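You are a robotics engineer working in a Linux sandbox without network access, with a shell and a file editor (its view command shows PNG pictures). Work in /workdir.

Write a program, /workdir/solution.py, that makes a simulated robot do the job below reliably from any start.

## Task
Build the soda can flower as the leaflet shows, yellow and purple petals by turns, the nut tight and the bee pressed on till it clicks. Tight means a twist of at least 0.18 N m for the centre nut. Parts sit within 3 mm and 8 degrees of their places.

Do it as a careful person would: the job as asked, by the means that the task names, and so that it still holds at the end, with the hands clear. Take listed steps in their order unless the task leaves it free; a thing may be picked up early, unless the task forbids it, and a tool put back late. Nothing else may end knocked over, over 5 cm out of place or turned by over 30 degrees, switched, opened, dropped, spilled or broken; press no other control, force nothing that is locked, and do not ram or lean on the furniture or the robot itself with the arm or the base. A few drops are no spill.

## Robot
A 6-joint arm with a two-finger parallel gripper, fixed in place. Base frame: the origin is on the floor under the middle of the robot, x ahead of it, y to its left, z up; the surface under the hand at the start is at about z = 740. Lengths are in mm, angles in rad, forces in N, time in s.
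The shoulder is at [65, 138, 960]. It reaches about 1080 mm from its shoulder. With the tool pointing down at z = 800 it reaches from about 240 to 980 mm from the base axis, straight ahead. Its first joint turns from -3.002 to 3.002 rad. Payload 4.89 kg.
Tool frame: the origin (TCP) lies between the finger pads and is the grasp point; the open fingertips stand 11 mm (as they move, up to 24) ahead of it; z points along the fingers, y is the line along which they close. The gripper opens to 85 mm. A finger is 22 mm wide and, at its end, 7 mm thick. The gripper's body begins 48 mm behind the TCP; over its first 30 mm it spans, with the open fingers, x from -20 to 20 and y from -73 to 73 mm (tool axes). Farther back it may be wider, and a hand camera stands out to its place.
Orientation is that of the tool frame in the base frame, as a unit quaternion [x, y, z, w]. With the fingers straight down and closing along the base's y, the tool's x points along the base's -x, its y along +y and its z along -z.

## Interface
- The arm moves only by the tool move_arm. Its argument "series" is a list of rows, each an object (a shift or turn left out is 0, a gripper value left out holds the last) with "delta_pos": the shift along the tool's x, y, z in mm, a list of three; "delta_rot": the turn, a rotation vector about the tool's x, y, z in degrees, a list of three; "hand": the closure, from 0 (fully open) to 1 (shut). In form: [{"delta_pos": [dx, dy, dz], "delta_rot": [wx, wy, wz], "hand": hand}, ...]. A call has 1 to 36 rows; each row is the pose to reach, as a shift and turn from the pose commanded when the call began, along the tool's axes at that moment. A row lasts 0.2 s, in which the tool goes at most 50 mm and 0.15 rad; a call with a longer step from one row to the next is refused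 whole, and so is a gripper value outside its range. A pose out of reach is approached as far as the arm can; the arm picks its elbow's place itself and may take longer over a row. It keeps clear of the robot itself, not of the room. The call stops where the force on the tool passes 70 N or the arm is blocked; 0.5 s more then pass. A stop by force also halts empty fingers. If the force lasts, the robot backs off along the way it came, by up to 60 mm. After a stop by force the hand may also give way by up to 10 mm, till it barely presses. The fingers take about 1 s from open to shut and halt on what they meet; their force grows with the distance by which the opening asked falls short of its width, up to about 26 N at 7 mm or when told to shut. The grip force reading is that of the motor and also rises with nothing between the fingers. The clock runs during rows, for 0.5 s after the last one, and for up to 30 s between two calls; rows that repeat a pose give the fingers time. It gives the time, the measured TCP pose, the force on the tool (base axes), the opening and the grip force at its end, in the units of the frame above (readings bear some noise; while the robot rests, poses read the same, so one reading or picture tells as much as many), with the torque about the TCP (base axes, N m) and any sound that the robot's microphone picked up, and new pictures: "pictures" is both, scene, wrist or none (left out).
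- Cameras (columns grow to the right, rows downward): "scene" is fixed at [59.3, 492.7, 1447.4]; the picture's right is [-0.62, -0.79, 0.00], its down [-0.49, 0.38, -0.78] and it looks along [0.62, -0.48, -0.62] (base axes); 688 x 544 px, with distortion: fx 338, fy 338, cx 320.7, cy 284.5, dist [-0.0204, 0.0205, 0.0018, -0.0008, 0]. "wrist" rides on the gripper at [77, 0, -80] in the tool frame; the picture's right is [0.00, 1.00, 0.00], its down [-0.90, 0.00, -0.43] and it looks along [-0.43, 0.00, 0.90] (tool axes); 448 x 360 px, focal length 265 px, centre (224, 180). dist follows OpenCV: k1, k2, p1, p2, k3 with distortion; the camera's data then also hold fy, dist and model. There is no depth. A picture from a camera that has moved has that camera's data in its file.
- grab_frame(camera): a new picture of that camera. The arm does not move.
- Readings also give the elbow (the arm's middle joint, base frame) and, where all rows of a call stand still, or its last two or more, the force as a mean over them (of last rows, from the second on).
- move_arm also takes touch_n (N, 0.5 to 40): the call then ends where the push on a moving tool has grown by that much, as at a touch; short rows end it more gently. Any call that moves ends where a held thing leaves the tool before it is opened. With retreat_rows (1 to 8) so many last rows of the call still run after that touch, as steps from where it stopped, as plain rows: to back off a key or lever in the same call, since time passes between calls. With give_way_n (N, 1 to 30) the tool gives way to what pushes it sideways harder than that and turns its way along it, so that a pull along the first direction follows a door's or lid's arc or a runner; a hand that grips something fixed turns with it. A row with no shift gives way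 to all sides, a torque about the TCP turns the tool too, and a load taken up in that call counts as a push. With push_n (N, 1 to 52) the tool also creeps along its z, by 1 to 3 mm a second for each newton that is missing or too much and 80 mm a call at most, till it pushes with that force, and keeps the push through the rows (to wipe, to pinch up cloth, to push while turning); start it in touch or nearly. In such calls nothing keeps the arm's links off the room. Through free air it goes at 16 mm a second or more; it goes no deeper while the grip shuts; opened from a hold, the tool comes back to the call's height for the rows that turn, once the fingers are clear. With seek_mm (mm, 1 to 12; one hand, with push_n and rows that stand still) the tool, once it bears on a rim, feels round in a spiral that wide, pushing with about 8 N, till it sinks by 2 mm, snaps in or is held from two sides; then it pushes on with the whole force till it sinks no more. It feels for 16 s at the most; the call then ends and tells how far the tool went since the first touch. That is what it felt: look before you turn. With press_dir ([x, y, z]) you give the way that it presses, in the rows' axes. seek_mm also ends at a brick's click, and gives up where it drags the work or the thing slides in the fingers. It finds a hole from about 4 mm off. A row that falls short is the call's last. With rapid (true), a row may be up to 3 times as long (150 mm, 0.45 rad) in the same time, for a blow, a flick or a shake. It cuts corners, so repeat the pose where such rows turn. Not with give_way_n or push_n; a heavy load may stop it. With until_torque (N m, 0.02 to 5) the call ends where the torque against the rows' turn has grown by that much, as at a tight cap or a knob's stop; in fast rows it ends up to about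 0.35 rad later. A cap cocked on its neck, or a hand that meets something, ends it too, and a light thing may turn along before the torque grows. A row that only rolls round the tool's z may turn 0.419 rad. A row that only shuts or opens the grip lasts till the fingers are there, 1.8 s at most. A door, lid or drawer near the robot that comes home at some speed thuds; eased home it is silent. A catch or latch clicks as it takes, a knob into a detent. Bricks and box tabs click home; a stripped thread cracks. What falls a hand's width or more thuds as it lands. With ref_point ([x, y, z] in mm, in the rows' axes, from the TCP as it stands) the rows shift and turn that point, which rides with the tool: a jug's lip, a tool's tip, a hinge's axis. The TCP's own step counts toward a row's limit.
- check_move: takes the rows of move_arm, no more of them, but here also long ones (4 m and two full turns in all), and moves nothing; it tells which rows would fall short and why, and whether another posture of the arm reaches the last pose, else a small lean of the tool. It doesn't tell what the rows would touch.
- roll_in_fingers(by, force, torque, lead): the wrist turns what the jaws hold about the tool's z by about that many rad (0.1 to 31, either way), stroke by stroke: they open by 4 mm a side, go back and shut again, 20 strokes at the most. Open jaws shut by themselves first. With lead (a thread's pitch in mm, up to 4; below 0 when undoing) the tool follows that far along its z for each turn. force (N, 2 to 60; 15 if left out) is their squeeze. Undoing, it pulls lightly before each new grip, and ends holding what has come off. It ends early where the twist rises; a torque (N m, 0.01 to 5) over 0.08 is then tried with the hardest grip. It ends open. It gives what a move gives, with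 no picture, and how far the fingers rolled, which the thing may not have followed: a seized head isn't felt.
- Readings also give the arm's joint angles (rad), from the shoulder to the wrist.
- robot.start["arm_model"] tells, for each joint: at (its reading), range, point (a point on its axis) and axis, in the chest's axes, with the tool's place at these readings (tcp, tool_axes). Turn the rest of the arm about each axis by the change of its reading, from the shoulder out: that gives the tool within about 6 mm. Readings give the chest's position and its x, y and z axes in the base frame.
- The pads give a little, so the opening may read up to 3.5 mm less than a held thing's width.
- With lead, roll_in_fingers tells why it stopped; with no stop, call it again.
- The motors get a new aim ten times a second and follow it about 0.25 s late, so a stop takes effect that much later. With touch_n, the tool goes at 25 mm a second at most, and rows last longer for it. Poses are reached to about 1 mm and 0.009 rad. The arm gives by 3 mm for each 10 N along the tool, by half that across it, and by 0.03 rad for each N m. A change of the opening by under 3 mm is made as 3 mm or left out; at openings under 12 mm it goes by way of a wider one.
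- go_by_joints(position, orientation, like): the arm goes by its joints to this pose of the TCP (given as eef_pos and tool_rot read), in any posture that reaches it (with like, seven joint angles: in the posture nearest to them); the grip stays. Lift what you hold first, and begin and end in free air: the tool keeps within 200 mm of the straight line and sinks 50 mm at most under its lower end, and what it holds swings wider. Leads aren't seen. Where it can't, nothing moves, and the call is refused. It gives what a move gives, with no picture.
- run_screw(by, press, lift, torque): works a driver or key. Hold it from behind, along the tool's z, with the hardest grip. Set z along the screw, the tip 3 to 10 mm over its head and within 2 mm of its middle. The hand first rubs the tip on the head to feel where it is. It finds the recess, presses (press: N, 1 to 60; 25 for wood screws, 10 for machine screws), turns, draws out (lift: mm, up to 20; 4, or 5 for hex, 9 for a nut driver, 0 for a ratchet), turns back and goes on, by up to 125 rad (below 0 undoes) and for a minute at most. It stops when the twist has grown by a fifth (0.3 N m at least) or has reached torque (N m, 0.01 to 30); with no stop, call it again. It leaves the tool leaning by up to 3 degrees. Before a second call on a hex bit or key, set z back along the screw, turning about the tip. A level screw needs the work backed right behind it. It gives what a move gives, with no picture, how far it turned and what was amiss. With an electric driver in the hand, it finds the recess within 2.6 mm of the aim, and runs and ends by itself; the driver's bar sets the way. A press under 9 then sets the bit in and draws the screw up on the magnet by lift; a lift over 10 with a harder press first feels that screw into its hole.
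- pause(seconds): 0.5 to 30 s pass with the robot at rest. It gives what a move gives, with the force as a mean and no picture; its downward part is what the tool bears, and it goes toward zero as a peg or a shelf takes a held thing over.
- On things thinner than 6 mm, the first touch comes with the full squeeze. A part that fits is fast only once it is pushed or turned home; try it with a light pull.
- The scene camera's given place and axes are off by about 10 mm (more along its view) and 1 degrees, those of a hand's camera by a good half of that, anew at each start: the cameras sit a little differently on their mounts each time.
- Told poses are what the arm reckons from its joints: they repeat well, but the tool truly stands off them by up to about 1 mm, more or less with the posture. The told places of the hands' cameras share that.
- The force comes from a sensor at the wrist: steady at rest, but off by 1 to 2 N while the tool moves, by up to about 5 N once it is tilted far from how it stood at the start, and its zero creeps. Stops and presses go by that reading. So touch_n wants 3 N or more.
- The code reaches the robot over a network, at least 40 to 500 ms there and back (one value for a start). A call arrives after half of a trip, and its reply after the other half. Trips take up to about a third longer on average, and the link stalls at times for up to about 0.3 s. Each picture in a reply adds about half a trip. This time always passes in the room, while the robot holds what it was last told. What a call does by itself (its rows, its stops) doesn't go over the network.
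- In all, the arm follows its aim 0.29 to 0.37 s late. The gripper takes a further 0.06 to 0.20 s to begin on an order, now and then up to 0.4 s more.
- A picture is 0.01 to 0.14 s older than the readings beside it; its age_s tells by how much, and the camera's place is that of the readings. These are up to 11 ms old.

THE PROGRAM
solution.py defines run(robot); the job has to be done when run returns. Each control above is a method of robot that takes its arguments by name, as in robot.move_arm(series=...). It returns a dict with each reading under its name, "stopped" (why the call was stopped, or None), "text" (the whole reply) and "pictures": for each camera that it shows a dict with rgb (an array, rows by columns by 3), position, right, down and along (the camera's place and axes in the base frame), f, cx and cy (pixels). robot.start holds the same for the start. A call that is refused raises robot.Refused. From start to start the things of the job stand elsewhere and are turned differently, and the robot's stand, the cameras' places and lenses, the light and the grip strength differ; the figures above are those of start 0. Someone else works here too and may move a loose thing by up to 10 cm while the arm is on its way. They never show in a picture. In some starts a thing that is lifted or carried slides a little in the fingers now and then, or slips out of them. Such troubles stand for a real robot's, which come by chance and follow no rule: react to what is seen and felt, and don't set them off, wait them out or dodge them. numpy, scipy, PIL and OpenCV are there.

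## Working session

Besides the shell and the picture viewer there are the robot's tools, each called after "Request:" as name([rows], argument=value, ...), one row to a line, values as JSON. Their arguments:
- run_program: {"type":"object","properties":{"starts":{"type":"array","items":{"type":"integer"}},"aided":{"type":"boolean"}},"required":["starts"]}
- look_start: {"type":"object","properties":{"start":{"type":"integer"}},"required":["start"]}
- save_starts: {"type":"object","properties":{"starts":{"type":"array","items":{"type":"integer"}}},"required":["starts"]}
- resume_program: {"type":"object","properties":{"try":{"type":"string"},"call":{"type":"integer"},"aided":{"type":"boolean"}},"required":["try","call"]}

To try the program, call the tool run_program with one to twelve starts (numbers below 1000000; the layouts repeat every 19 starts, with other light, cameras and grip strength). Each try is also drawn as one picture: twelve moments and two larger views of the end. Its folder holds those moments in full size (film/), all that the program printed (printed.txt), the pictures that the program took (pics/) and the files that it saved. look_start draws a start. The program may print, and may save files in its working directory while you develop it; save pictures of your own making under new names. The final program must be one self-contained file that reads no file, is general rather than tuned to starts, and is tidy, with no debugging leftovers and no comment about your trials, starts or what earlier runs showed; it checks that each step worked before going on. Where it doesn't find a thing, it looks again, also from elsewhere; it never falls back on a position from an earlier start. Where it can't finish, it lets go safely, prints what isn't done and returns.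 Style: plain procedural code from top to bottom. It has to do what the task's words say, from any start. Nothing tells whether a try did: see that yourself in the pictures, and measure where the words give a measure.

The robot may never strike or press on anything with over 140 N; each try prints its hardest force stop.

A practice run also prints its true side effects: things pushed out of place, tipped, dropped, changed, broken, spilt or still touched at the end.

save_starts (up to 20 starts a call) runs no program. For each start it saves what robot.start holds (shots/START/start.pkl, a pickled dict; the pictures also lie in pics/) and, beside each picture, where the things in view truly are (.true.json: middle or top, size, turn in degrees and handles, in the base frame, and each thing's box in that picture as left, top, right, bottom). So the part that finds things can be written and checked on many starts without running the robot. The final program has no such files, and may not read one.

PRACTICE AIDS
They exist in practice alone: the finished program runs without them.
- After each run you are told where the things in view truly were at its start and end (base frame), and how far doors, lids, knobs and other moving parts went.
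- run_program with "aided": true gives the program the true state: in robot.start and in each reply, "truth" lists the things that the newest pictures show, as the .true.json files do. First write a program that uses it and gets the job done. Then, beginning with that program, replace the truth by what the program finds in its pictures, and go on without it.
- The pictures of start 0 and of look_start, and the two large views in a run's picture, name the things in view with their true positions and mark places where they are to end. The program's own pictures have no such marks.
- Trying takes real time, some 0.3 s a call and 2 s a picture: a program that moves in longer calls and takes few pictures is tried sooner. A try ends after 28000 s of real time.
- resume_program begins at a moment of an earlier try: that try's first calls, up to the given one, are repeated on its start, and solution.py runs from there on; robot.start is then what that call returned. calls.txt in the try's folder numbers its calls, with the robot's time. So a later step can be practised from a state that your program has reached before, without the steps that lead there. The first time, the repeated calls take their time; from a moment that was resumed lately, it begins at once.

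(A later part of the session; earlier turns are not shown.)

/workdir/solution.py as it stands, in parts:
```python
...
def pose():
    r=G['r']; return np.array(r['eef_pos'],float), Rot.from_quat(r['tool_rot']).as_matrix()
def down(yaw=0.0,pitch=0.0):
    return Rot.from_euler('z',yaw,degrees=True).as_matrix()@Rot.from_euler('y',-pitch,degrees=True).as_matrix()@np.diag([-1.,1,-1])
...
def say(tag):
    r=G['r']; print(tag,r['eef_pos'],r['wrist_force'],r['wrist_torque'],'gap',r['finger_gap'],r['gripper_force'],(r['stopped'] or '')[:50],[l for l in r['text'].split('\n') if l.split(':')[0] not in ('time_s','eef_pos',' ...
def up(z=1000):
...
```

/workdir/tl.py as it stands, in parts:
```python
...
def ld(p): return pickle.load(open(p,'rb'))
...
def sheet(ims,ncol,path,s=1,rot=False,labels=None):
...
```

Request:
resume_program(try="007_start13", call=91)

```text
start 13: the program crashed; ended at 257 s after 32 calls; force stops 0; side effects: none; picture: runs/008_start13/film.png
truly, at the start (base frame, mm): stem stand middle [593.0, -90.0, 837.0], turned -91.0 degrees; bamboo spacer middle [519.0, -244.0, 748.0], turned 126.0 degrees; collar with leaves middle [791.0, -408.0, 747.0], turned 34.0 degrees; bamboo spacer middle [735.0, -298.0, 748.0], turned -164.0 degrees; collar with leaves middle [725.0, -112.0, 747.0], turned 73.0 degrees; bamboo spacer middle [626.0, -188.0, 748.0], turned 58.0 degrees; five-pointed calyx middle [351.0, -252.0, 748.0], turned -98.0 degrees; slotted hub middle [609.0, -270.0, 753.0], turned -90.0 degrees; can bottom dome middle [570.0, -398.0, 748.0], turned -125.0 degrees; yellow petal middle [452.0, 268.0, 743.0], turned -115.0 degrees; yellow petal middle [564.0, 264.0, 761.0], turned 5.0 degrees; yellow petal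 middle [567.0, 222.0, 761.0], turned 5.0 degrees; yellow petal middle [571.0, 181.0, 761.0], turned 5.0 degrees; yellow petal middle [360.0, 7.0, 743.0], turned -14.0 degrees; purple petal middle [829.0, 294.0, 743.0], turned -4.0 degrees; purple petal middle [714.0, 195.0, 761.0], turned -13.0 degrees
truly, at the end (base frame, mm): stem stand middle [593.0, -90.0, 837.0], turned -91.0 degrees; bamboo spacer middle [593.0, -90.0, 800.0], turned 101.0 degrees; collar with leaves middle [593.0, -90.0, 814.0], turned 1.0 degrees; bamboo spacer middle [593.0, -90.0, 828.0], turned -178.0 degrees; collar with leaves middle [593.0, -90.0, 842.0], turned 1.0 degrees; slotted hub middle [592.0, -91.0, 892.0], turned -89.0 degrees; can bottom dome middle [570.0, -398.0, 748.0], turned -125.0 degrees; yellow petal middle [452.0, 268.0, 743.0], turned -115.0 degrees; yellow petal middle [564.0, 264.0, 761.0], turned 5.0 degrees; yellow petal middle [571.0, 181.0, 761.0], turned 5.0 degrees; yellow petal middle [592.0, -15.0, 894.0], turned 91.0 degrees; purple petal middle [829.0, 294.0, 743.0], turned -4.0 degrees; purple petal middle [714.0, 195.0, 761.0], turned -13.0 degrees; purple petal middle [705.0, 154.0, 761.0], turned -13.0 degrees; purple petal middle [695.0, 113.0, 761.0], turned -13.0 degrees; purple petal middle [573.0, 47.0, 743.0], turned -89.0 degrees
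down [537.0, 219.6, 787.6] [0.6, 0.0, 0.9] [0.0, 0.09, 0.02] gap 22.1 0.1  []
grip [536.9, 219.6, 787.7] [0.2, -0.1, 0.9] [0.02, 0.02, 0.01] gap 12.7 38.7  ['mean force: [0.46, 0.07, 0.78]']
lift [536.8, 219.5, 809.4] [-0.8, -0.1, 0.3] [0.02, -0.1, -0.01] gap 12.7 38.9  []
hover [634.2, -76.3, 940.2] [-0.2, 0.6, -0.1] [-0.09, -0.02, 0.02] gap 12.7 38.7  []
in [634.5, -76.9, 919.3] [0.1, 0.3, 1.8] [-0.05, 0.04, 0.02] gap 12.7 38.3 stopped in row 2: the force on the tool changed by []
open [634.5, -76.9, 919.3] [0.7, 0.1, 0.8] [-0.01, 0.11, 0.01] gap 19.5 0.0  ['mean force: [0.33, 0.27, 1.08]']
down [341.0, 11.1, 779.0] [0.1, -0.8, 0.9] [0.1, -0.02, -0.05] gap 22.4 0.0  []
grip [341.0, 11.2, 779.0] [0.4, -0.4, 0.7] [0.04, 0.02, -0.03] gap 12.7 39.1  ['mean force: [0.27, -0.46, 0.89]']
lift [339.2, 11.6, 798.7] [0.9, -0.2, 0.5] [0.03, 0.11, -0.04] gap 12.7 38.9  []
hover [592.2, -46.7, 939.0] [-0.6, -0.2, 0.2] [0.02, -0.09, 0.01] gap 12.7 38.9  []
in [592.6, -45.7, 919.9] [0.0, -0.2, 1.7] [0.03, 0.01, 0.02] gap 12.7 38.5 stopped in row 2: the force on the tool changed by []
open [592.6, -45.6, 919.9] [0.2, 0.2, 0.6] [-0.03, 0.02, 0.01] gap 19.5 0.1  ['mean force: [0.23, 0.05, 0.63]']
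down [520.8, 137.4, 995.9] [-0.9, -0.5, 0.2] [0.08, -0.1, 0.03] gap 22.4 0.1  ['out of reach, approached as far as the arm can: row 1 (row 1: joint 6 at its end (1 is at the shoulder); short by 23.0 mm and 0.122 rad)']
grip [520.9, 137.2, 996.0] [-1.0, -0.6, 0.3] [0.1, -0.13, 0.04] gap 0.0 31.9  ['mean force: [-0.88, -0.32, 0.38]']
Traceback (most recent call last):
  File "solution.py", line 49, in run
    r=mv(g+[0,0,20],R,step=5); say('lift')
  File "solution.py", line 31, in mv
    r=goto(p,R,pics,**kw); return r
  File "solution.py", line 22, in goto
    return keep(G['robot'].move_arm(series=rows,pictures=pictures,**kw))
                ~~~~~~~~~~~~~~~~~~~^^^^^^^^^^^^^^^^^^^^^^^^^^^^^^^^^^^^
Refused: the rows must be a list of 1 to 36 entries
```

```bash
cd /workdir; D=$(ls -d runs/* | tail -1); echo $D; cat $D/printed.txt | head -12; python3 - <<E
from tl import *
D='$D/'
g=lambda n: ld(D+n+'.pkl')['pictures']['wrist']['rgb']
sheet([g(n)[70:360,74:374] for n in ['p0c','p0d','p1c','p2c','p3c','dome1','dome2']]+[g(n)[35:325,74:374] for n in ['hubtop2','dome3']],5,'v/b.png',1.3)
E
```

```text
runs/008_start13
down [537.0, 219.6, 787.6] [0.6, 0.0, 0.9] [0.0, 0.09, 0.02] gap 22.1 0.1  []
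grip [536.9, 219.6, 787.7] [0.2, -0.1, 0.9] [0.02, 0.02, 0.01] gap 12.7 38.7  ['mean force: [0.46, 0.07, 0.78]']
lift [536.8, 219.5, 809.4] [-0.8, -0.1, 0.3] [0.02, -0.1, -0.01] gap 12.7 38.9  []
hover [634.2, -76.3, 940.2] [-0.2, 0.6, -0.1] [-0.09, -0.02, 0.02] gap 12.7 38.7  []
in [634.5, -76.9, 919.3] [0.1, 0.3, 1.8] [-0.05, 0.04, 0.02] gap 12.7 38.3 stopped in row 2: the force on the tool changed by []
open [634.5, -76.9, 919.3] [0.7, 0.1, 0.8] [-0.01, 0.11, 0.01] gap 19.5 0.0  ['mean force: [0.33, 0.27, 1.08]']
down [341.0, 11.1, 779.0] [0.1, -0.8, 0.9] [0.1, -0.02, -0.05] gap 22.4 0.0  []
grip [341.0, 11.2, 779.0] [0.4, -0.4, 0.7] [0.04, 0.02, -0.03] gap 12.7 39.1  ['mean force: [0.27, -0.46, 0.89]']
lift [339.2, 11.6, 798.7] [0.9, -0.2, 0.5] [0.03, 0.11, -0.04] gap 12.7 38.9  []
hover [592.2, -46.7, 939.0] [-0.6, -0.2, 0.2] [0.02, -0.09, 0.01] gap 12.7 38.9  []
in [592.6, -45.7, 919.9] [0.0, -0.2, 1.7] [0.03, 0.01, 0.02] gap 12.7 38.5 stopped in row 2: the force on the tool changed by []
open [592.6, -45.6, 919.9] [0.2, 0.2, 0.6] [-0.03, 0.02, 0.01] gap 19.5 0.1  ['mean force: [0.23, 0.05, 0.63]']Traceback (most recent call last):
  File "<stdin>", line 4, in <module>
  File "<stdin>", line 3, in <lambda>
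  File "/workdir/tl.py", line 2, in ld
    def ld(p): return pickle.load(open(p,'rb'))
                                  ~~~~^^^^^^^^
FileNotFoundError: [Errno 2] No such file or directory: 'runs/008_start13/p2c.pkl'
```

View /workdir/v/b.png

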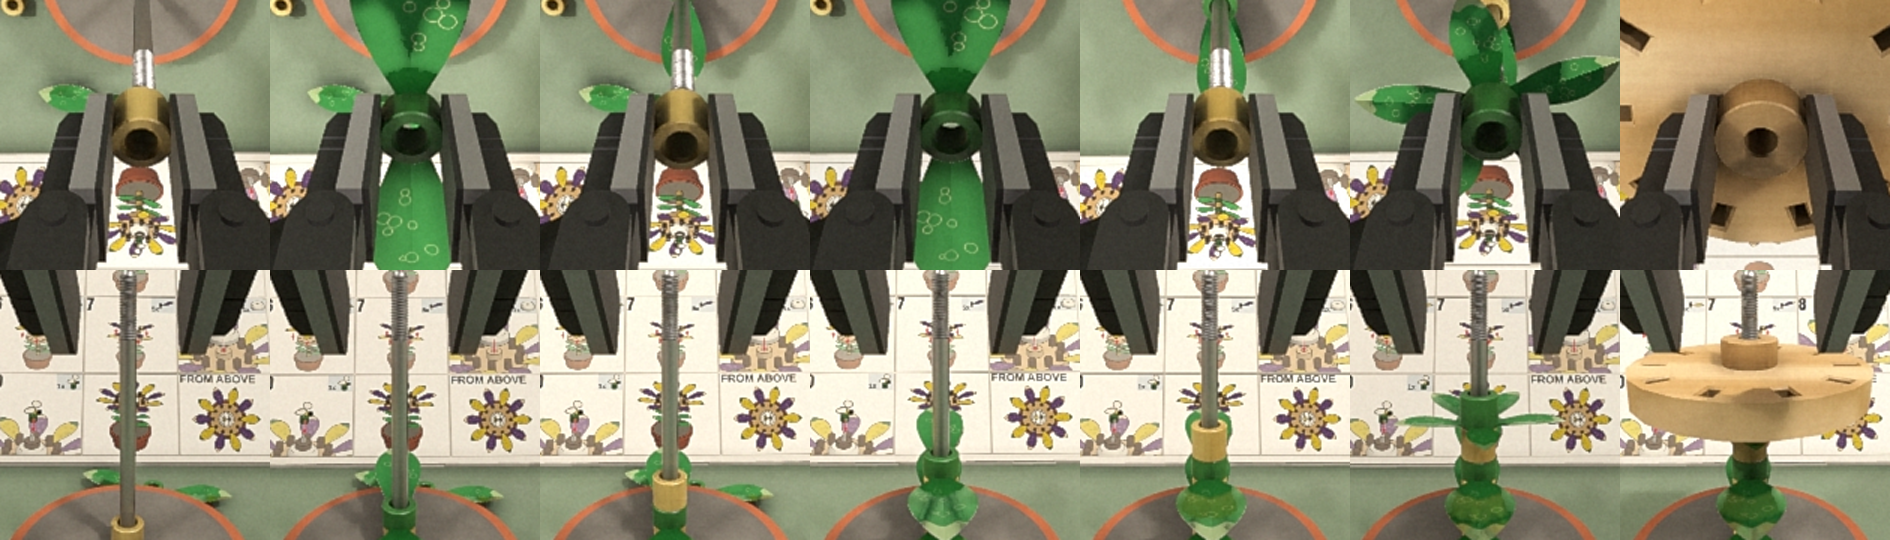

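```bash
cd /workdir; mkdir -p src; cat > src/10_head.py <<'E'
"""Builds the soda can flower with one arm and its wrist camera.

Lengths are in mm, angles in degrees unless a name says otherwise. A pose is a
pair (position, rotation matrix) in the base frame.
"""
from types import SimpleNamespace

import cv2
import numpy as np
from scipy.optimize import least_squares
from scipy.spatial import cKDTree
from scipy.spatial.transform import Rotation

E
cat > src/20_motion.py <<'E'
# ---------------------------------------------------------------- geometry

UP = np.array([0.0, 0.0, 1.0])
TOOL_DOWN = np.diag([-1.0, 1.0, -1.0])
CAMERA_AT = np.array([77.0, 0.0, -80.0])
CAMERA_AXES = np.array([[0.0, 1.0, 0.0], [-0.9028, 0.0, -0.43], [-0.43, 0.0, 0.9028]]).T

state = SimpleNamespace()


class Stuck(Exception):
    """The job cannot go on."""


def unit(v):
    return v / (np.linalg.norm(v, axis=-1, keepdims=True) + 1e-12)


def wrap(angle, period=360.0):
    return (angle + period / 2) % period - period / 2


def turn(vector):
    """Rotation matrix of a rotation vector in degrees."""
    return Rotation.from_rotvec(np.radians(vector)).as_matrix()


def heading(v):
    return np.degrees(np.arctan2(v[1], v[0]))


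def spoke(angle):
    """Level unit vectors at these headings."""
    a = np.radians(angle)
    return np.stack([np.cos(a), np.sin(a), 0.0 * a], -1)


def angle_between(a, b):
    return np.degrees(np.arccos(np.clip(unit(a) @ unit(b), -1, 1)))


def level(point, z):
    return np.array([point[0], point[1], z], float)


def apart(a, b):
    return np.hypot(a[0] - b[0], a[1] - b[1])


def downward(yaw=0.0, pitch=0.0):
    """Tool pointing down; its camera looks along the heading yaw, raised by pitch."""
    return turn([0, 0, yaw]) @ turn([0, -pitch, 0]) @ TOOL_DOWN


def fingertip(gap):
    """How far the fingertips stand ahead of the TCP at this opening."""
    return np.interp(gap, [0, 14, 26, 43, 60, 85], [24.0, 24.1, 23.7, 22.2, 19.0, 11.0])


# ---------------------------------------------------------------- arm

def arm_posture(p, R):
    """First and last joint angle, spare reach, and points along the wrist and forearm."""
    centre = p - 242 * R[:, 2]
    out = centre - state.shoulder
    first = heading(out) - np.degrees(np.arcsin(min(1.0, 133.5 / np.hypot(out[0], out[1]))))
    side = spoke(first + 90)
    inward = unit(np.cross(side, R[:, 2]))
    last = np.degrees(np.arctan2(np.cross(inward, R[:, 0]) @ R[:, 2], inward @ R[:, 0]))
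    knuckle = centre + 100 * inward
    forearm_end = knuckle - 133.5 * side
    span = np.linalg.norm(forearm_end - state.shoulder)
    links = np.array([centre, knuckle, knuckle - 70 * side, forearm_end])
    return first, last, min(812 - span, span - 190), links


def reachable(p, R):
    _, last, spare, _ = arm_posture(p, R)
    return spare > 0 and abs(last) < 172


def lean_and_yaw(p, R):
    """Splits an orientation into a lean from the vertical and a yaw that the last joint can follow."""
    axis = np.cross(-UP, R[:, 2])
    lean = unit(axis) * angle_between(-UP, R[:, 2])
    yaw = heading((turn(-lean) @ R @ TOOL_DOWN)[:, 0])
    first, last, _, _ = arm_posture(p, R)
    return lean, first - last + wrap(yaw - first + last)


def poses_between(start, end, step=45.0):
    (p0, R0), (p1, R1) = start, end
    lean0, yaw0 = lean_and_yaw(p0, R0)
    lean1, yaw1 = lean_and_yaw(p1, R1)
    swing = np.linalg.norm(lean1 - lean0) + abs(yaw1 - yaw0)
    count = int(max(1, np.ceil(np.linalg.norm(p1 - p0) / step), np.ceil(swing / 7.8)))
    return [(p0 + s * (p1 - p0), turn(lean0 + s * (lean1 - lean0)) @ downward(yaw0 + s * (yaw1 - yaw0)))
            for s in np.arange(1, count + 1) / count]


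def tool_pose():
    return np.array(state.reply["eef_pos"], float), Rotation.from_quat(state.reply["tool_rot"]).as_matrix()


def finger_gap():
    return state.reply["finger_gap"]


def take_reply(reply, aim=None):
    """Keeps the reply and follows the commanded pose, which the rows are counted from."""
    state.reply = reply
    p, R = tool_pose()
    if aim is None or reply["stopped"] or np.linalg.norm(p - aim[0]) > 2.5:
        state.aim = (p, R)
    else:
        drift = Rotation.from_matrix(R @ aim[1].T).as_rotvec(degrees=True)
        state.aim = (aim[0] + 0.3 * (p - aim[0]), turn(0.3 * drift) @ aim[1])
    return reply


def run_poses(poses, gap=None, look=False, **options):
    """Drives through the poses; tells whether the arm got to the end."""
    for begin in range(0, len(poses), 36):
        p0, R0 = state.aim
        part = poses[begin:begin + 36]
        rows = [{"delta_pos": (R0.T @ (p - p0)).tolist(),
                 "delta_rot": Rotation.from_matrix(R0.T @ R).as_rotvec(degrees=True).tolist()} for p, R in part]
        if gap is not None:
            for row in rows:
                row["hand"] = float(np.clip(1 - gap / 85, 0, 1))
        pictures = "wrist" if look and begin + 36 >= len(poses) else "none"
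        reply = take_reply(state.robot.move_arm(series=rows, pictures=pictures, **options), part[-1])
        if reply["stopped"] or np.linalg.norm(tool_pose()[0] - part[-1][0]) > 8:
            return False
    return True


def move(p, R=None, step=45.0, **options):
    """Straight move of the TCP."""
    poses = poses_between(state.aim, (np.array(p, float), state.aim[1] if R is None else R), step)
    return run_poses(poses + poses[-1:], **options)


def set_gap(gap, look=False):
    run_poses([state.aim], gap=gap, look=look)
    return finger_gap()


E
cat > src/exp_util.py <<'E'
import pickle
def begin(robot):
    state.robot=robot
    state.shoulder=np.array(robot.start["chest position"])+[60,0,0]
    take_reply(robot.start)
def save(name): pickle.dump(dict(state.reply),open(name+'.pkl','wb'))
def say(tag):
    r=state.reply; print(tag,r['eef_pos'],r['wrist_force'],r['wrist_torque'],'gap',r['finger_gap'],r['gripper_force'],(r['stopped'] or '')[:150].replace('the force on the tool changed by as much as was asked; the commanded pose now lies on the row\'s line, as far along as the tool got','TOUCH'),[l for l in r['text'].split('\n') if l.split(':')[0] not in ('time_s','eef_pos','tool_rot','wrist_force','wrist_torque','finger_gap','gripper_force','joint angles','elbow','chest position','chest axes',"joints allow a turn about the tool's z of") and not l.startswith('stopped in row')])
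def up(z=1000): return move(level(state.aim[0],z))
def vpose(t,d,yaw=0,pitch=0):
    R=downward(yaw,pitch); return np.array(t,float)-R@CAMERA_AXES[:,2]*d-R@CAMERA_AT,R
E
cat src/10_head.py src/20_motion.py src/exp_util.py > solution.py; cat >> solution.py <<'E'
def run(robot):
    begin(robot); down=downward
    S=np.array((592.4,-90.2))
    up(1000)
    for i,(o,yaw,tilt,slot) in enumerate([((535.5,219.45,760.4),5.5,3,17.6),((329.95,13.95,752.9),-13.2,22,17.6+72),((464.05,295.3,752.9),-114,22,17.6-72),((539.0,179.2,760.4),5.5,3,17.6+36)]):
        R=down(yaw,-tilt); o=np.array(o); g=o-R[:,2]*(24+4)
        move((g[0],g[1],1000),R,gap=22); move(g-R[:,2]*30,R)
        move(g,R,touch_n=5); say('down')
        set_gap(0,True); say('grip'); save(f'p{i}b')
        move(g+[0,0,20],R,step=5); say('lift')
        up(1000)
        R=down(slot); t=S+44*np.array([np.cos(np.radians(slot)),np.sin(np.radians(slot))])
        move((t[0],t[1],1000),R)
        move((t[0],t[1],893.5+28+18),R,look=True); save(f'p{i}c'); say('hover')
        move((t[0],t[1],893.5+28-4),R,look=True,touch_n=4); save(f'p{i}d'); say('in')
        set_gap(19,True); save(f'p{i}e'); say('open')
        up(1000)
    move(*vpose((S[0],S[1],893),190,0,-25.5),look=True); save('hubtop2')
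    up(1000)
    R=down(0)
    move((570.5,-397.5,1000),R,gap=68); move((570.5,-397.5,790),R); move((570.5,-397.5,740+21+4),R,touch_n=5); say('dome down')
    set_gap(48,True); say('dome grip'); save('dome0')
    up(1000); move((*S,1000),R); move((*S,934+25+4),R,look=True); save('dome1')
    move((*S,900),R,look=True,touch_n=4); save('dome2'); say('dome on')
    set_gap(59); up(1000)
    move(*vpose((S[0],S[1],910),200,0,40),look=True); save('dome3')
    move((520,0,1020),down(0))
    N=(516.35,36.3)
    move((*N,1000),down(-60),gap=42); move((*N,800)); move((*N,740+23.5+3),touch_n=5); say('nut down')
    set_gap(0,True); say('nut grip'); save('nut0')
    up(1000); move((*S,1000),R); move((*S,934+26.5+4),R,look=True); save('nut1')
    move((*S,920),R,look=True,touch_n=4); save('nut2'); say('nut on')
E
```

```text
(no output)
```

Request:
resume_program(try="007_start13", call=91)

```text
start 13: the program ran to its end; ended at 342 s after 67 calls; force stops 0; side effects: flower dome is still touched; flower nut is still touched; picture: runs/009_start13/film.png
truly, at the start (base frame, mm): stem stand middle [593.0, -90.0, 837.0], turned -91.0 degrees; bamboo spacer middle [519.0, -244.0, 748.0], turned 126.0 degrees; collar with leaves middle [791.0, -408.0, 747.0], turned 34.0 degrees; bamboo spacer middle [735.0, -298.0, 748.0], turned -164.0 degrees; collar with leaves middle [725.0, -112.0, 747.0], turned 73.0 degrees; bamboo spacer middle [626.0, -188.0, 748.0], turned 58.0 degrees; five-pointed calyx middle [351.0, -252.0, 748.0], turned -98.0 degrees; slotted hub middle [609.0, -270.0, 753.0], turned -90.0 degrees; can bottom dome middle [570.0, -398.0, 748.0], turned -125.0 degrees; yellow petal middle [452.0, 268.0, 743.0], turned -115.0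 degrees; yellow petal middle [564.0, 264.0, 761.0], turned 5.0 degrees; yellow petal middle [567.0, 222.0, 761.0], turned 5.0 degrees; yellow petal middle [571.0, 181.0, 761.0], turned 5.0 degrees; yellow petal middle [360.0, 7.0, 743.0], turned -14.0 degrees; purple petal middle [829.0, 294.0, 743.0], turned -4.0 degrees; purple petal middle [714.0, 195.0, 761.0], turned -13.0 degrees
truly, at the end (base frame, mm): stem stand middle [593.0, -90.0, 837.0], turned -91.0 degrees; bamboo spacer middle [593.0, -90.0, 800.0], turned 101.0 degrees; collar with leaves middle [593.0, -90.0, 814.0], turned 1.0 degrees; bamboo spacer middle [593.0, -90.0, 828.0], turned -179.0 degrees; collar with leaves middle [593.0, -90.0, 842.0], turned 1.0 degrees; slotted hub middle [593.0, -90.0, 893.0], turned -93.0 degrees; can bottom dome middle [591.0, -89.0, 908.0], turned -128.0 degrees; yellow petal middle [564.0, 266.0, 761.0], turned 5.0 degrees; yellow petal middle [666.0, -70.0, 895.0], turned 15.0 degrees; yellow petal middle [640.0, -30.0, 893.0], turned 51.0 degrees; yellow petal middle [553.0, -97.0, 908.0], turned -125.0 degrees; purple petal middle [829.0, 294.0, 743.0], turned -4.0 degrees; purple petal middle [714.0, 195.0, 761.0], turned -13.0 degrees; purple petal middle [705.0, 154.0, 761.0], turned -13.0 degrees; purple petal middle [695.0, 113.0, 761.0], turned -13.0 degrees; purple petal middle [573.0, 47.0, 743.0], turned -89.0 degrees
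 38.7 stopped in row 2: TOUCH []
open [634.7, -76.8, 919.8] [-0.2, 0.0, 0.4] [0.0, -0.02, 0.03] gap 19.5 0.2  ['mean force: [-0.6, 0.28, 0.71]']
down [339.9, 11.4, 779.8] [0.2, -0.8, 0.1] [0.09, 0.05, -0.05] gap 22.4 0.1  []
grip [339.9, 11.4, 779.9] [0.2, -0.8, 0.4] [0.09, 0.04, -0.06] gap 12.7 38.7  ['mean force: [0.13, -0.6, 0.4]']
lift [339.9, 11.6, 798.4] [0.5, 0.0, 0.5] [-0.01, 0.05, -0.03] gap 12.7 38.5  []
hover [592.6, -46.6, 939.2] [0.3, 0.3, 0.6] [-0.04, 0.04, 0.01] gap 12.7 39.0  []
in [592.3, -46.4, 920.5] [-0.6, 0.1, 1.5] [-0.04, -0.07, 0.02] gap 12.7 39.0 stopped in row 2: TOUCH []
open [592.3, -46.4, 920.5] [-0.4, 0.2, 0.8] [-0.02, -0.05, 0.02] gap 19.5 0.0  ['mean force: [-0.66, 0.15, 0.81]']
down [459.9, 286.4, 778.5] [-1.1, -0.5, 1.1] [0.04, -0.1, -0.01] gap 22.4 0.0  []
grip [459.9, 286.4, 778.6] [-1.3, -0.7, 1.1] [0.06, -0.13, -0.02] gap 12.7 38.4  ['mean force: [-1.32, -0.68, 1.31]']
lift [460.1, 285.5, 799.0] [-1.0, -0.1, 0.4] [0.02, -0.1, -0.05] gap 12.7 38.4  []
hover [619.2, -125.6, 939.4] [-0.1, 0.4, 0.9] [-0.06, 0.0, 0.02] gap 12.7 38.4  []
in [618.5, -125.5, 919.4] [-0.3, 1.7, 3.6] [0.01, 0.11, 0.02] gap 12.7 38.7  []
open [618.5, -125.4, 917.5] [0.5, 0.0, 0.9] [-0.01, 0.07, 0.02] gap 19.5 0.0  ['mean force: [0.22, 0.47, 1.39]']
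down [540.1, 180.0, 788.5] [-0.2, 0.0, 0.7] [0.01, -0.03, 0.02] gap 22.4 0.1  []
grip [540.2, 180.0, 788.5] [0.0, 0.4, 0.4] [-0.05, -0.01, 0.01] gap 12.7 38.3  ['mean force: [-0.1, 0.12, 0.42]']
lift [540.3, 179.2, 808.4] [-0.6, -0.2, -0.3] [0.03, -0.08, -0.01] gap 12.7 39.2  []
hover [619.3, -54.8, 938.8] [-0.3, -0.4, 0.3] [0.06, -0.04, 0.03] gap 12.7 38.7  []
in [619.1, -55.3, 919.4] [-0.4, 0.6, 1.2] [-0.09, -0.04, 0.02] gap 12.7 38.4 stopped in row 2: TOUCH []
open [619.1, -55.3, 919.4] [0.0, 0.2, 0.7] [-0.02, 0.01, 0.02] gap 19.5 0.0  ['mean force: [-0.15, 0.56, 0.64]']
dome down [571.0, -397.6, 765.4] [-0.1, 0.8, 0.4] [-0.11, -0.01, 0.02] gap 68.4 0.1  []
dome grip [570.9, -397.6, 765.7] [-0.1, 0.7, 0.5] [-0.09, 0.0, 0.01] gap 52.0 17.7  ['mean force: [-0.17, 0.7, 0.54]']
dome on [592.4, -90.0, 925.3] [-0.3, 0.6, -0.5] [-0.08, -0.03, 0.01] gap 52.0 17.6 stopped in row 2: TOUCH ['heard: thud']
nut down [515.8, 36.6, 766.9] [-0.2, 0.6, 0.1] [-0.08, -0.03, 0.03] gap 42.4 0.1  []
nut grip [515.8, 36.6, 767.0] [-0.2, 0.5, 0.2] [-0.07, -0.03, 0.02] gap 27.6 38.4  ['mean force: [-0.15, 0.64, 0.12]']
nut on [592.5, -90.1, 942.1] [-1.0, 0.3, 0.9] [-0.04, -0.09, 0.0] gap 27.3 38.9 stopped in row 1: TOUCH []
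```

```bash
cd /workdir; D=$(ls -d runs/* | tail -1); echo $D; tail -1 $D/calls.txt; python3 - <<E
from tl import *
D='$D/'
g=lambda n: ld(D+n+'.pkl')['pictures']['wrist']['rgb']
sheet([g(n)[70:360,74:374] for n in ['p0c','p0d','p2c','p3c','dome1','dome2','nut1','nut2']]+[g(n)[35:325,74:374] for n in ['hubtop2','dome3']],5,'v/b.png',1.3)
E
```

```text
runs/009_start13
158 341.8 s move_arm
```

View /workdir/v/b.png

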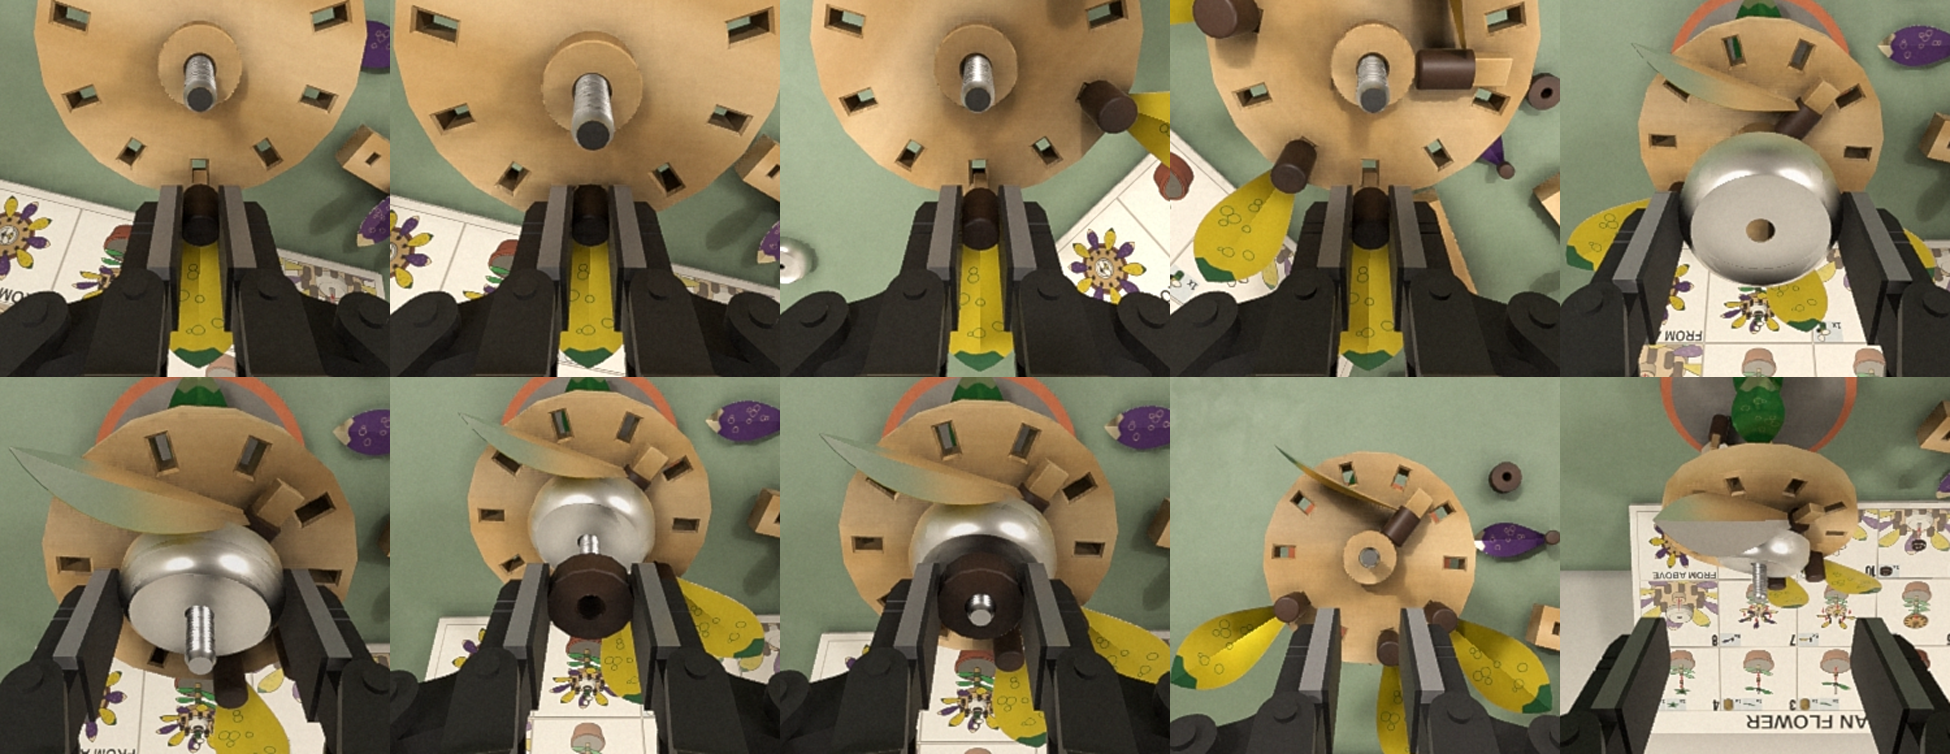

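```bash
cd /workdir; D=runs/009_start13; python3 - <<E
from tl import *
D='$D/'
g=lambda n: ld(D+n+'.pkl')['pictures']['wrist']['rgb']
gam=lambda i:(255*(i/255.)**.6).astype(np.uint8)
N=['p1b','p1c','p1d','p1e','p2b','p2c','p2d','p2e']
sheet([gam(g(n)[170:360,164:284]) for n in N],8,'v/b.png',2,labels=N)
E
```

```text
(no output)
```

View /workdir/v/b.png

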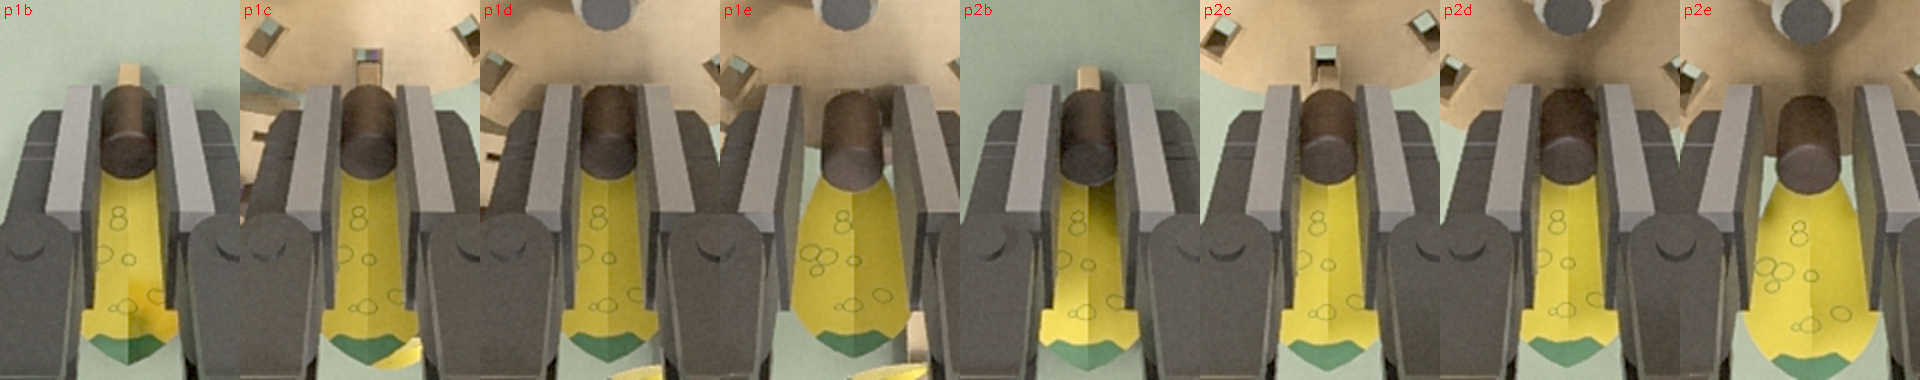

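View /workdir/runs/009_start13/film.png

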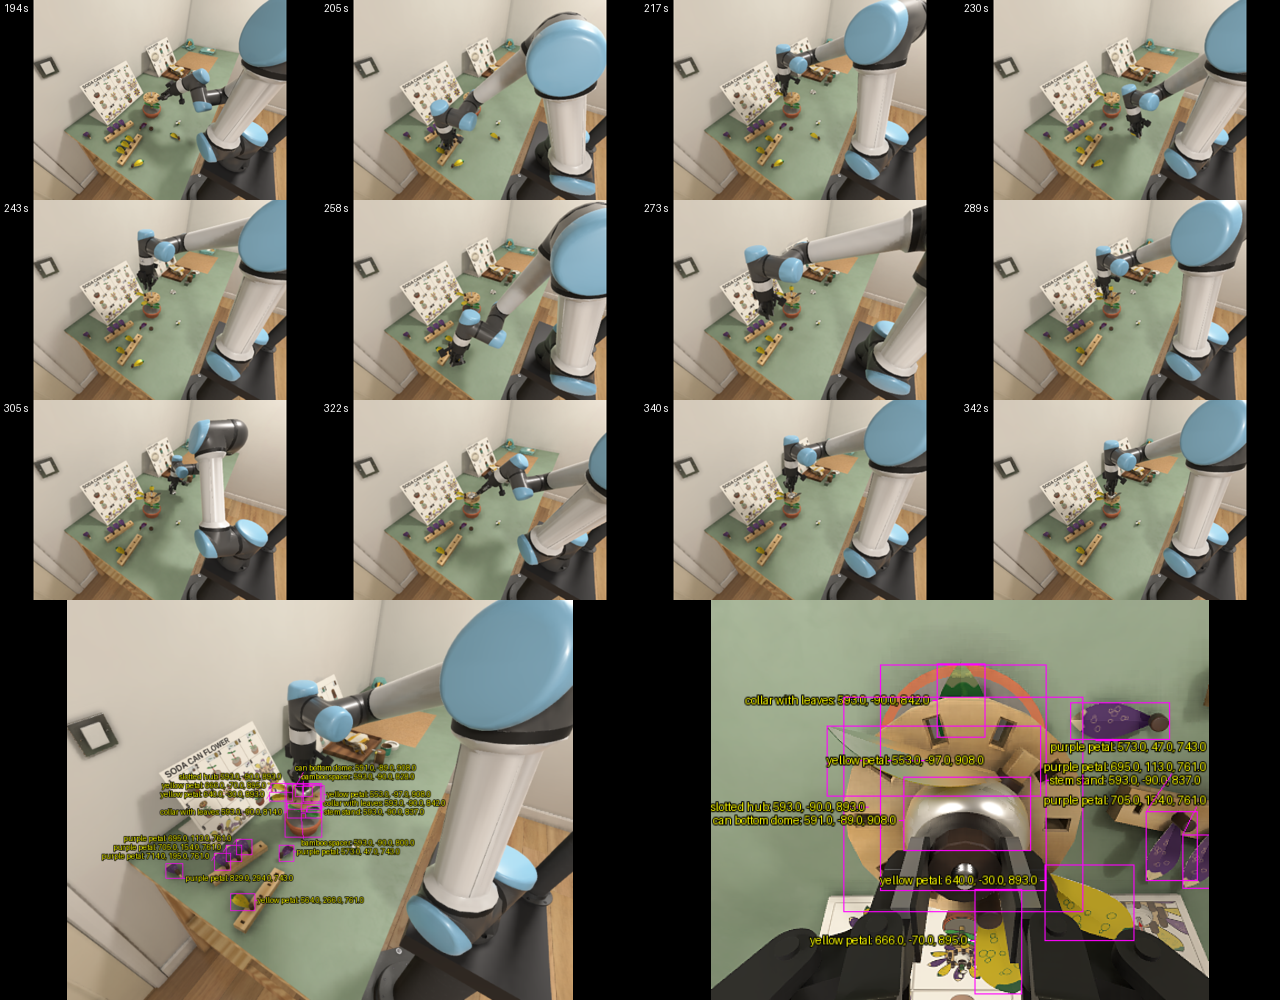

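```bash
cd /workdir; D=runs/009_start13; python3 - <<E
from tl import *
D='$D/'
g=lambda n: ld(D+n+'.pkl')['pictures']['wrist']['rgb']
N=['p1d','p1e','p2c','p2e']
sheet([g(n) for n in N],4,'v/b.png',1,labels=N)
import glob
F=sorted(glob.glob(D+'film/*'))
print(F)
sheet([cv2.imread(f)[190:330,290:430,::-1] for f in F[3:11]],8,'v/c.png',1.7,labels=[f[-9:] for f in F[3:11]])
E
sed -n 100,125p $D/calls.txt | tr '\n' ';'
```

```text
['runs/009_start13/film/00_194s.png', 'runs/009_start13/film/01_205s.png', 'runs/009_start13/film/02_217s.png', 'runs/009_start13/film/03_230s.png', 'runs/009_start13/film/04_243s.png', 'runs/009_start13/film/05_258s.png', 'runs/009_start13/film/06_273s.png', 'runs/009_start13/film/07_289s.png', 'runs/009_start13/film/08_305s.png', 'runs/009_start13/film/09_322s.png', 'runs/009_start13/film/10_340s.png', 'runs/009_start13/film/11_342s.png']
100 214.5 s move_arm;101 216.6 s move_arm;102 218.0 s move_arm;103 219.6 s move_arm;104 222.0 s move_arm;105 224.1 s move_arm;106 226.4 s move_arm;107 227.8 s move_arm;108 229.8 s move_arm;109 232.0 s move_arm;110 236.5 s move_arm;111 237.9 s move_arm;112 240.0 s move_arm;113 241.4 s move_arm;114 243.0 s move_arm;115 249.8 s move_arm;116 251.9 s move_arm;117 254.2 s move_arm;118 255.7 s move_arm;119 257.9 s move_arm;120 260.0 s move_arm;121 263.2 s move_arm;122 264.9 s move_arm;123 266.9 s move_arm;124 268.4 s move_arm;125 269.9 s move_arm;
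```

View /workdir/v/b.png

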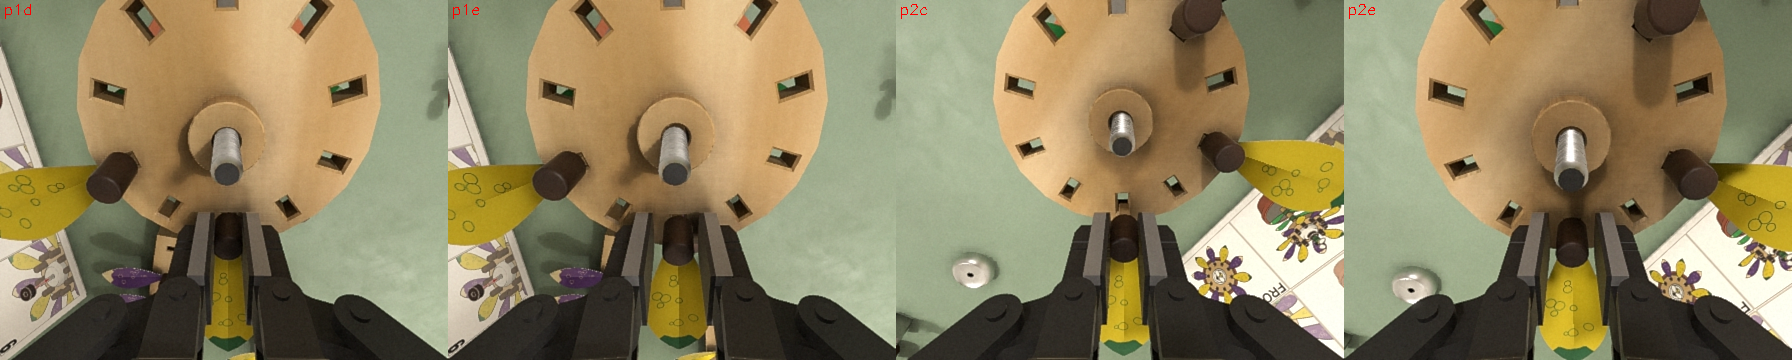

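View /workdir/v/c.png

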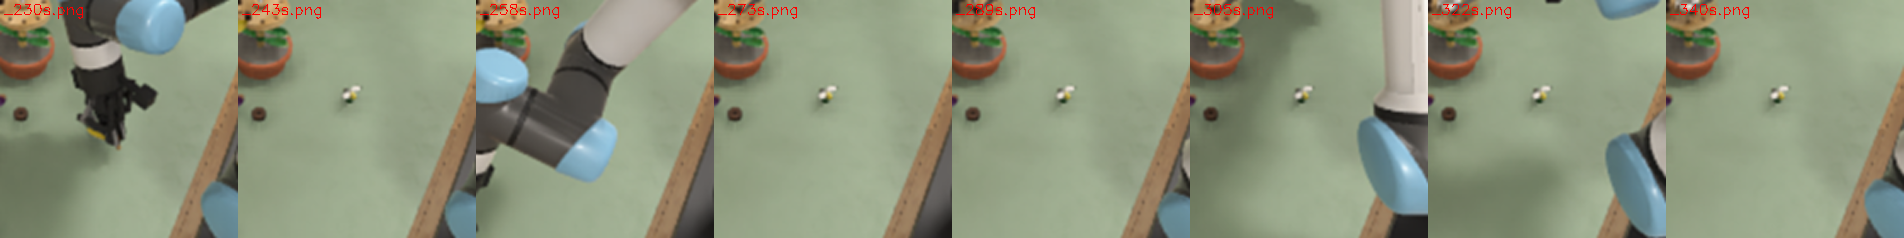

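```bash
cd /workdir; cat >> src/exp_util.py <<'E'
def truth(tag,near=None,cam='scene'):
    r=state.robot.grab_frame(camera=cam)
    print(tag,r.get('time_s'),[(t['name'][:8],t['centre'],t['yaw'],t['tilt']) for t in r.get('truth',[]) if ('petal' in t['name'] or 'hub' in t['name'] or 'stand' in t['name'] or 'dome' in t['name']) and t['centre'][2]>780])
E
cat src/10_head.py src/20_motion.py src/exp_util.py > solution.py; cat >> solution.py <<'E'
def run(robot):
    begin(robot); down=downward
    S=np.array((592.4,-90.2))
    truth('start')
    up(1000); truth('up')
    for i,(o,yaw,tilt,slot) in enumerate([((539.0,179.2,760.4),5.5,3,17.6+36)]):
        R=down(yaw,-tilt); o=np.array(o); g=o-R[:,2]*(24+4)
        move((g[0],g[1],1000),R,gap=22); truth('over'); move(g-R[:,2]*30,R); truth('pre')
        move(g,R,touch_n=5); say('down')
        set_gap(0); say('grip')
        move(g+[0,0,20],R,step=5); say('lift')
        up(1000); truth('up2')
        R=down(slot); t=S+44*np.array([np.cos(np.radians(slot)),np.sin(np.radians(slot))])
        move((t[0],t[1],1000),R); truth('over2')
        move((t[0],t[1],893.5+28+18),R,look=True); save(f'p{i}c'); say('hover'); truth('hover')
E
```

```text
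(no output)
```

Request:
resume_program(try="009_start13", call=124, aided=true)

```text
start 13: the program ran to its end; ended at 290 s after 16 calls; force stops 0; side effects: flower yellow3 is still touched; picture: runs/010_start13/film.png
truly, at the start (base frame, mm): stem stand middle [593.0, -90.0, 837.0], turned -91.0 degrees; bamboo spacer middle [519.0, -244.0, 748.0], turned 126.0 degrees; collar with leaves middle [791.0, -408.0, 747.0], turned 34.0 degrees; bamboo spacer middle [735.0, -298.0, 748.0], turned -164.0 degrees; collar with leaves middle [725.0, -112.0, 747.0], turned 73.0 degrees; bamboo spacer middle [626.0, -188.0, 748.0], turned 58.0 degrees; five-pointed calyx middle [351.0, -252.0, 748.0], turned -98.0 degrees; slotted hub middle [609.0, -270.0, 753.0], turned -90.0 degrees; can bottom dome middle [570.0, -398.0, 748.0], turned -125.0 degrees; yellow petal middle [452.0, 268.0, 743.0], turned -115.0 degrees; yellow petal middle [564.0, 264.0, 761.0], turned 5.0 degrees; yellow petal middle [567.0, 222.0, 761.0], turned 5.0 degrees; yellow petal middle [571.0, 181.0, 761.0], turned 5.0 degrees; yellow petal middle [360.0, 7.0, 743.0], turned -14.0 degrees; purple petal middle [829.0, 294.0, 743.0], turned -4.0 degrees; purple petal middle [714.0, 195.0, 761.0], turned -13.0 degrees
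truly, at the end (base frame, mm): stem stand middle [593.0, -90.0, 837.0], turned -91.0 degrees; bamboo spacer middle [593.0, -90.0, 800.0], turned 101.0 degrees; collar with leaves middle [593.0, -90.0, 814.0], turned 1.0 degrees; bamboo spacer middle [593.0, -90.0, 828.0], turned -179.0 degrees; collar with leaves middle [593.0, -90.0, 842.0], turned 1.0 degrees; slotted hub middle [592.0, -90.0, 892.0], turned -93.0 degrees; can bottom dome middle [570.0, -398.0, 748.0], turned -125.0 degrees; yellow petal middle [627.0, -302.0, 754.0], turned -69.0 degrees; yellow petal middle [563.0, 265.0, 761.0], turned 5.0 degrees; yellow petal middle [666.0, -71.0, 894.0], turned 15.0 degrees; yellow petal middle [638.0, -29.0, 913.0], turned 53.0 degrees; yellow petal middle [597.0, -14.0, 894.0], turned 87.0 degrees; purple petal middle [829.0, 294.0, 743.0], turned -4.0 degrees; purple petal middle [714.0, 195.0, 761.0], turned -13.0 degrees; purple petal middle [705.0, 154.0, 761.0], turned -13.0 degrees; purple petal middle [695.0, 113.0, 761.0], turned -13.0 degrees
start None [('stem sta', [593.0, -90.0, 837.0], -91.0, 0), ('slotted ', [593.0, -90.0, 893.0], -92.0, 1), ('yellow p', [636.0, -153.0, 894.0], -56.0, 5), ('yellow p', [665.0, -69.0, 897.0], 16.0, 2), ('yellow p', [595.0, -15.0, 895.0], 88.0, 2)]
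up None [('stem sta', [593.0, -90.0, 837.0], -91.0, 0), ('slotted ', [592.0, -90.0, 892.0], -93.0, 0), ('yellow p', [666.0, -71.0, 894.0], 15.0, 5), ('yellow p', [597.0, -14.0, 894.0], 87.0, 5)]
over None [('stem sta', [593.0, -90.0, 837.0], -91.0, 0), ('slotted ', [592.0, -90.0, 892.0], -93.0, 0), ('yellow p', [666.0, -71.0, 894.0], 15.0, 5), ('yellow p', [597.0, -14.0, 894.0], 87.0, 5)]
pre None [('stem sta', [593.0, -90.0, 837.0], -91.0, 0), ('slotted ', [592.0, -90.0, 892.0], -93.0, 0), ('yellow p', [666.0, -71.0, 894.0], 15.0, 5), ('yellow p', [597.0, -14.0, 894.0], 87.0, 5)]
down [540.4, 178.7, 789.1] [-0.6, -0.2, 0.1] [0.03, -0.09, 0.02] gap 22.4 0.1  []
grip [540.4, 178.7, 789.2] [-0.3, -0.1, -0.1] [0.01, -0.05, 0.01] gap 12.7 39.0  ['mean force: [-0.61, -0.25, 0.42]']
lift [539.6, 179.2, 808.3] [-1.1, -0.2, 0.4] [0.03, -0.17, -0.01] gap 12.7 38.9  []
up2 None [('stem sta', [593.0, -90.0, 837.0], -91.0, 0), ('slotted ', [592.0, -90.0, 892.0], -93.0, 0), ('yellow p', [666.0, -71.0, 894.0], 15.0, 5), ('yellow p', [570.0, 182.0, 972.0], 5.0, 3), ('yellow p', [597.0, -14.0, 894.0], 87.0, 5)]
over2 None [('stem sta', [593.0, -90.0, 837.0], -91.0, 0), ('slotted ', [592.0, -90.0, 892.0], -93.0, 0), ('yellow p', [666.0, -71.0, 894.0], 15.0, 5), ('yellow p', [638.0, -29.0, 974.0], 53.0, 1), ('yellow p', [597.0, -14.0, 894.0], 87.0, 5)]
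hover [618.9, -54.4, 939.5] [-0.5, -0.1, 1.2] [0.01, -0.07, 0.02] gap 12.7 39.1  []
hover None [('stem sta', [593.0, -90.0, 837.0], -91.0, 0), ('slotted ', [592.0, -90.0, 892.0], -93.0, 0), ('yellow p', [666.0, -71.0, 894.0], 15.0, 5), ('yellow p', [638.0, -29.0, 913.0], 53.0, 1), ('yellow p', [597.0, -14.0, 894.0], 87.0, 5)]
```

```bash
cd /workdir; cat src/10_head.py src/20_motion.py src/exp_util.py > solution.py; cat >> solution.py <<'E'
def run(robot):
    begin(robot); down=downward
    truth('start')
    z=state.aim[0][2]
    for dz in (2,4,6,9,12,16,22,30):
        move(level(state.aim[0],z+dz),step=1.5); say('u'); truth(str(dz))
    up(1000); truth('up')
E
```

```text
(no output)
```

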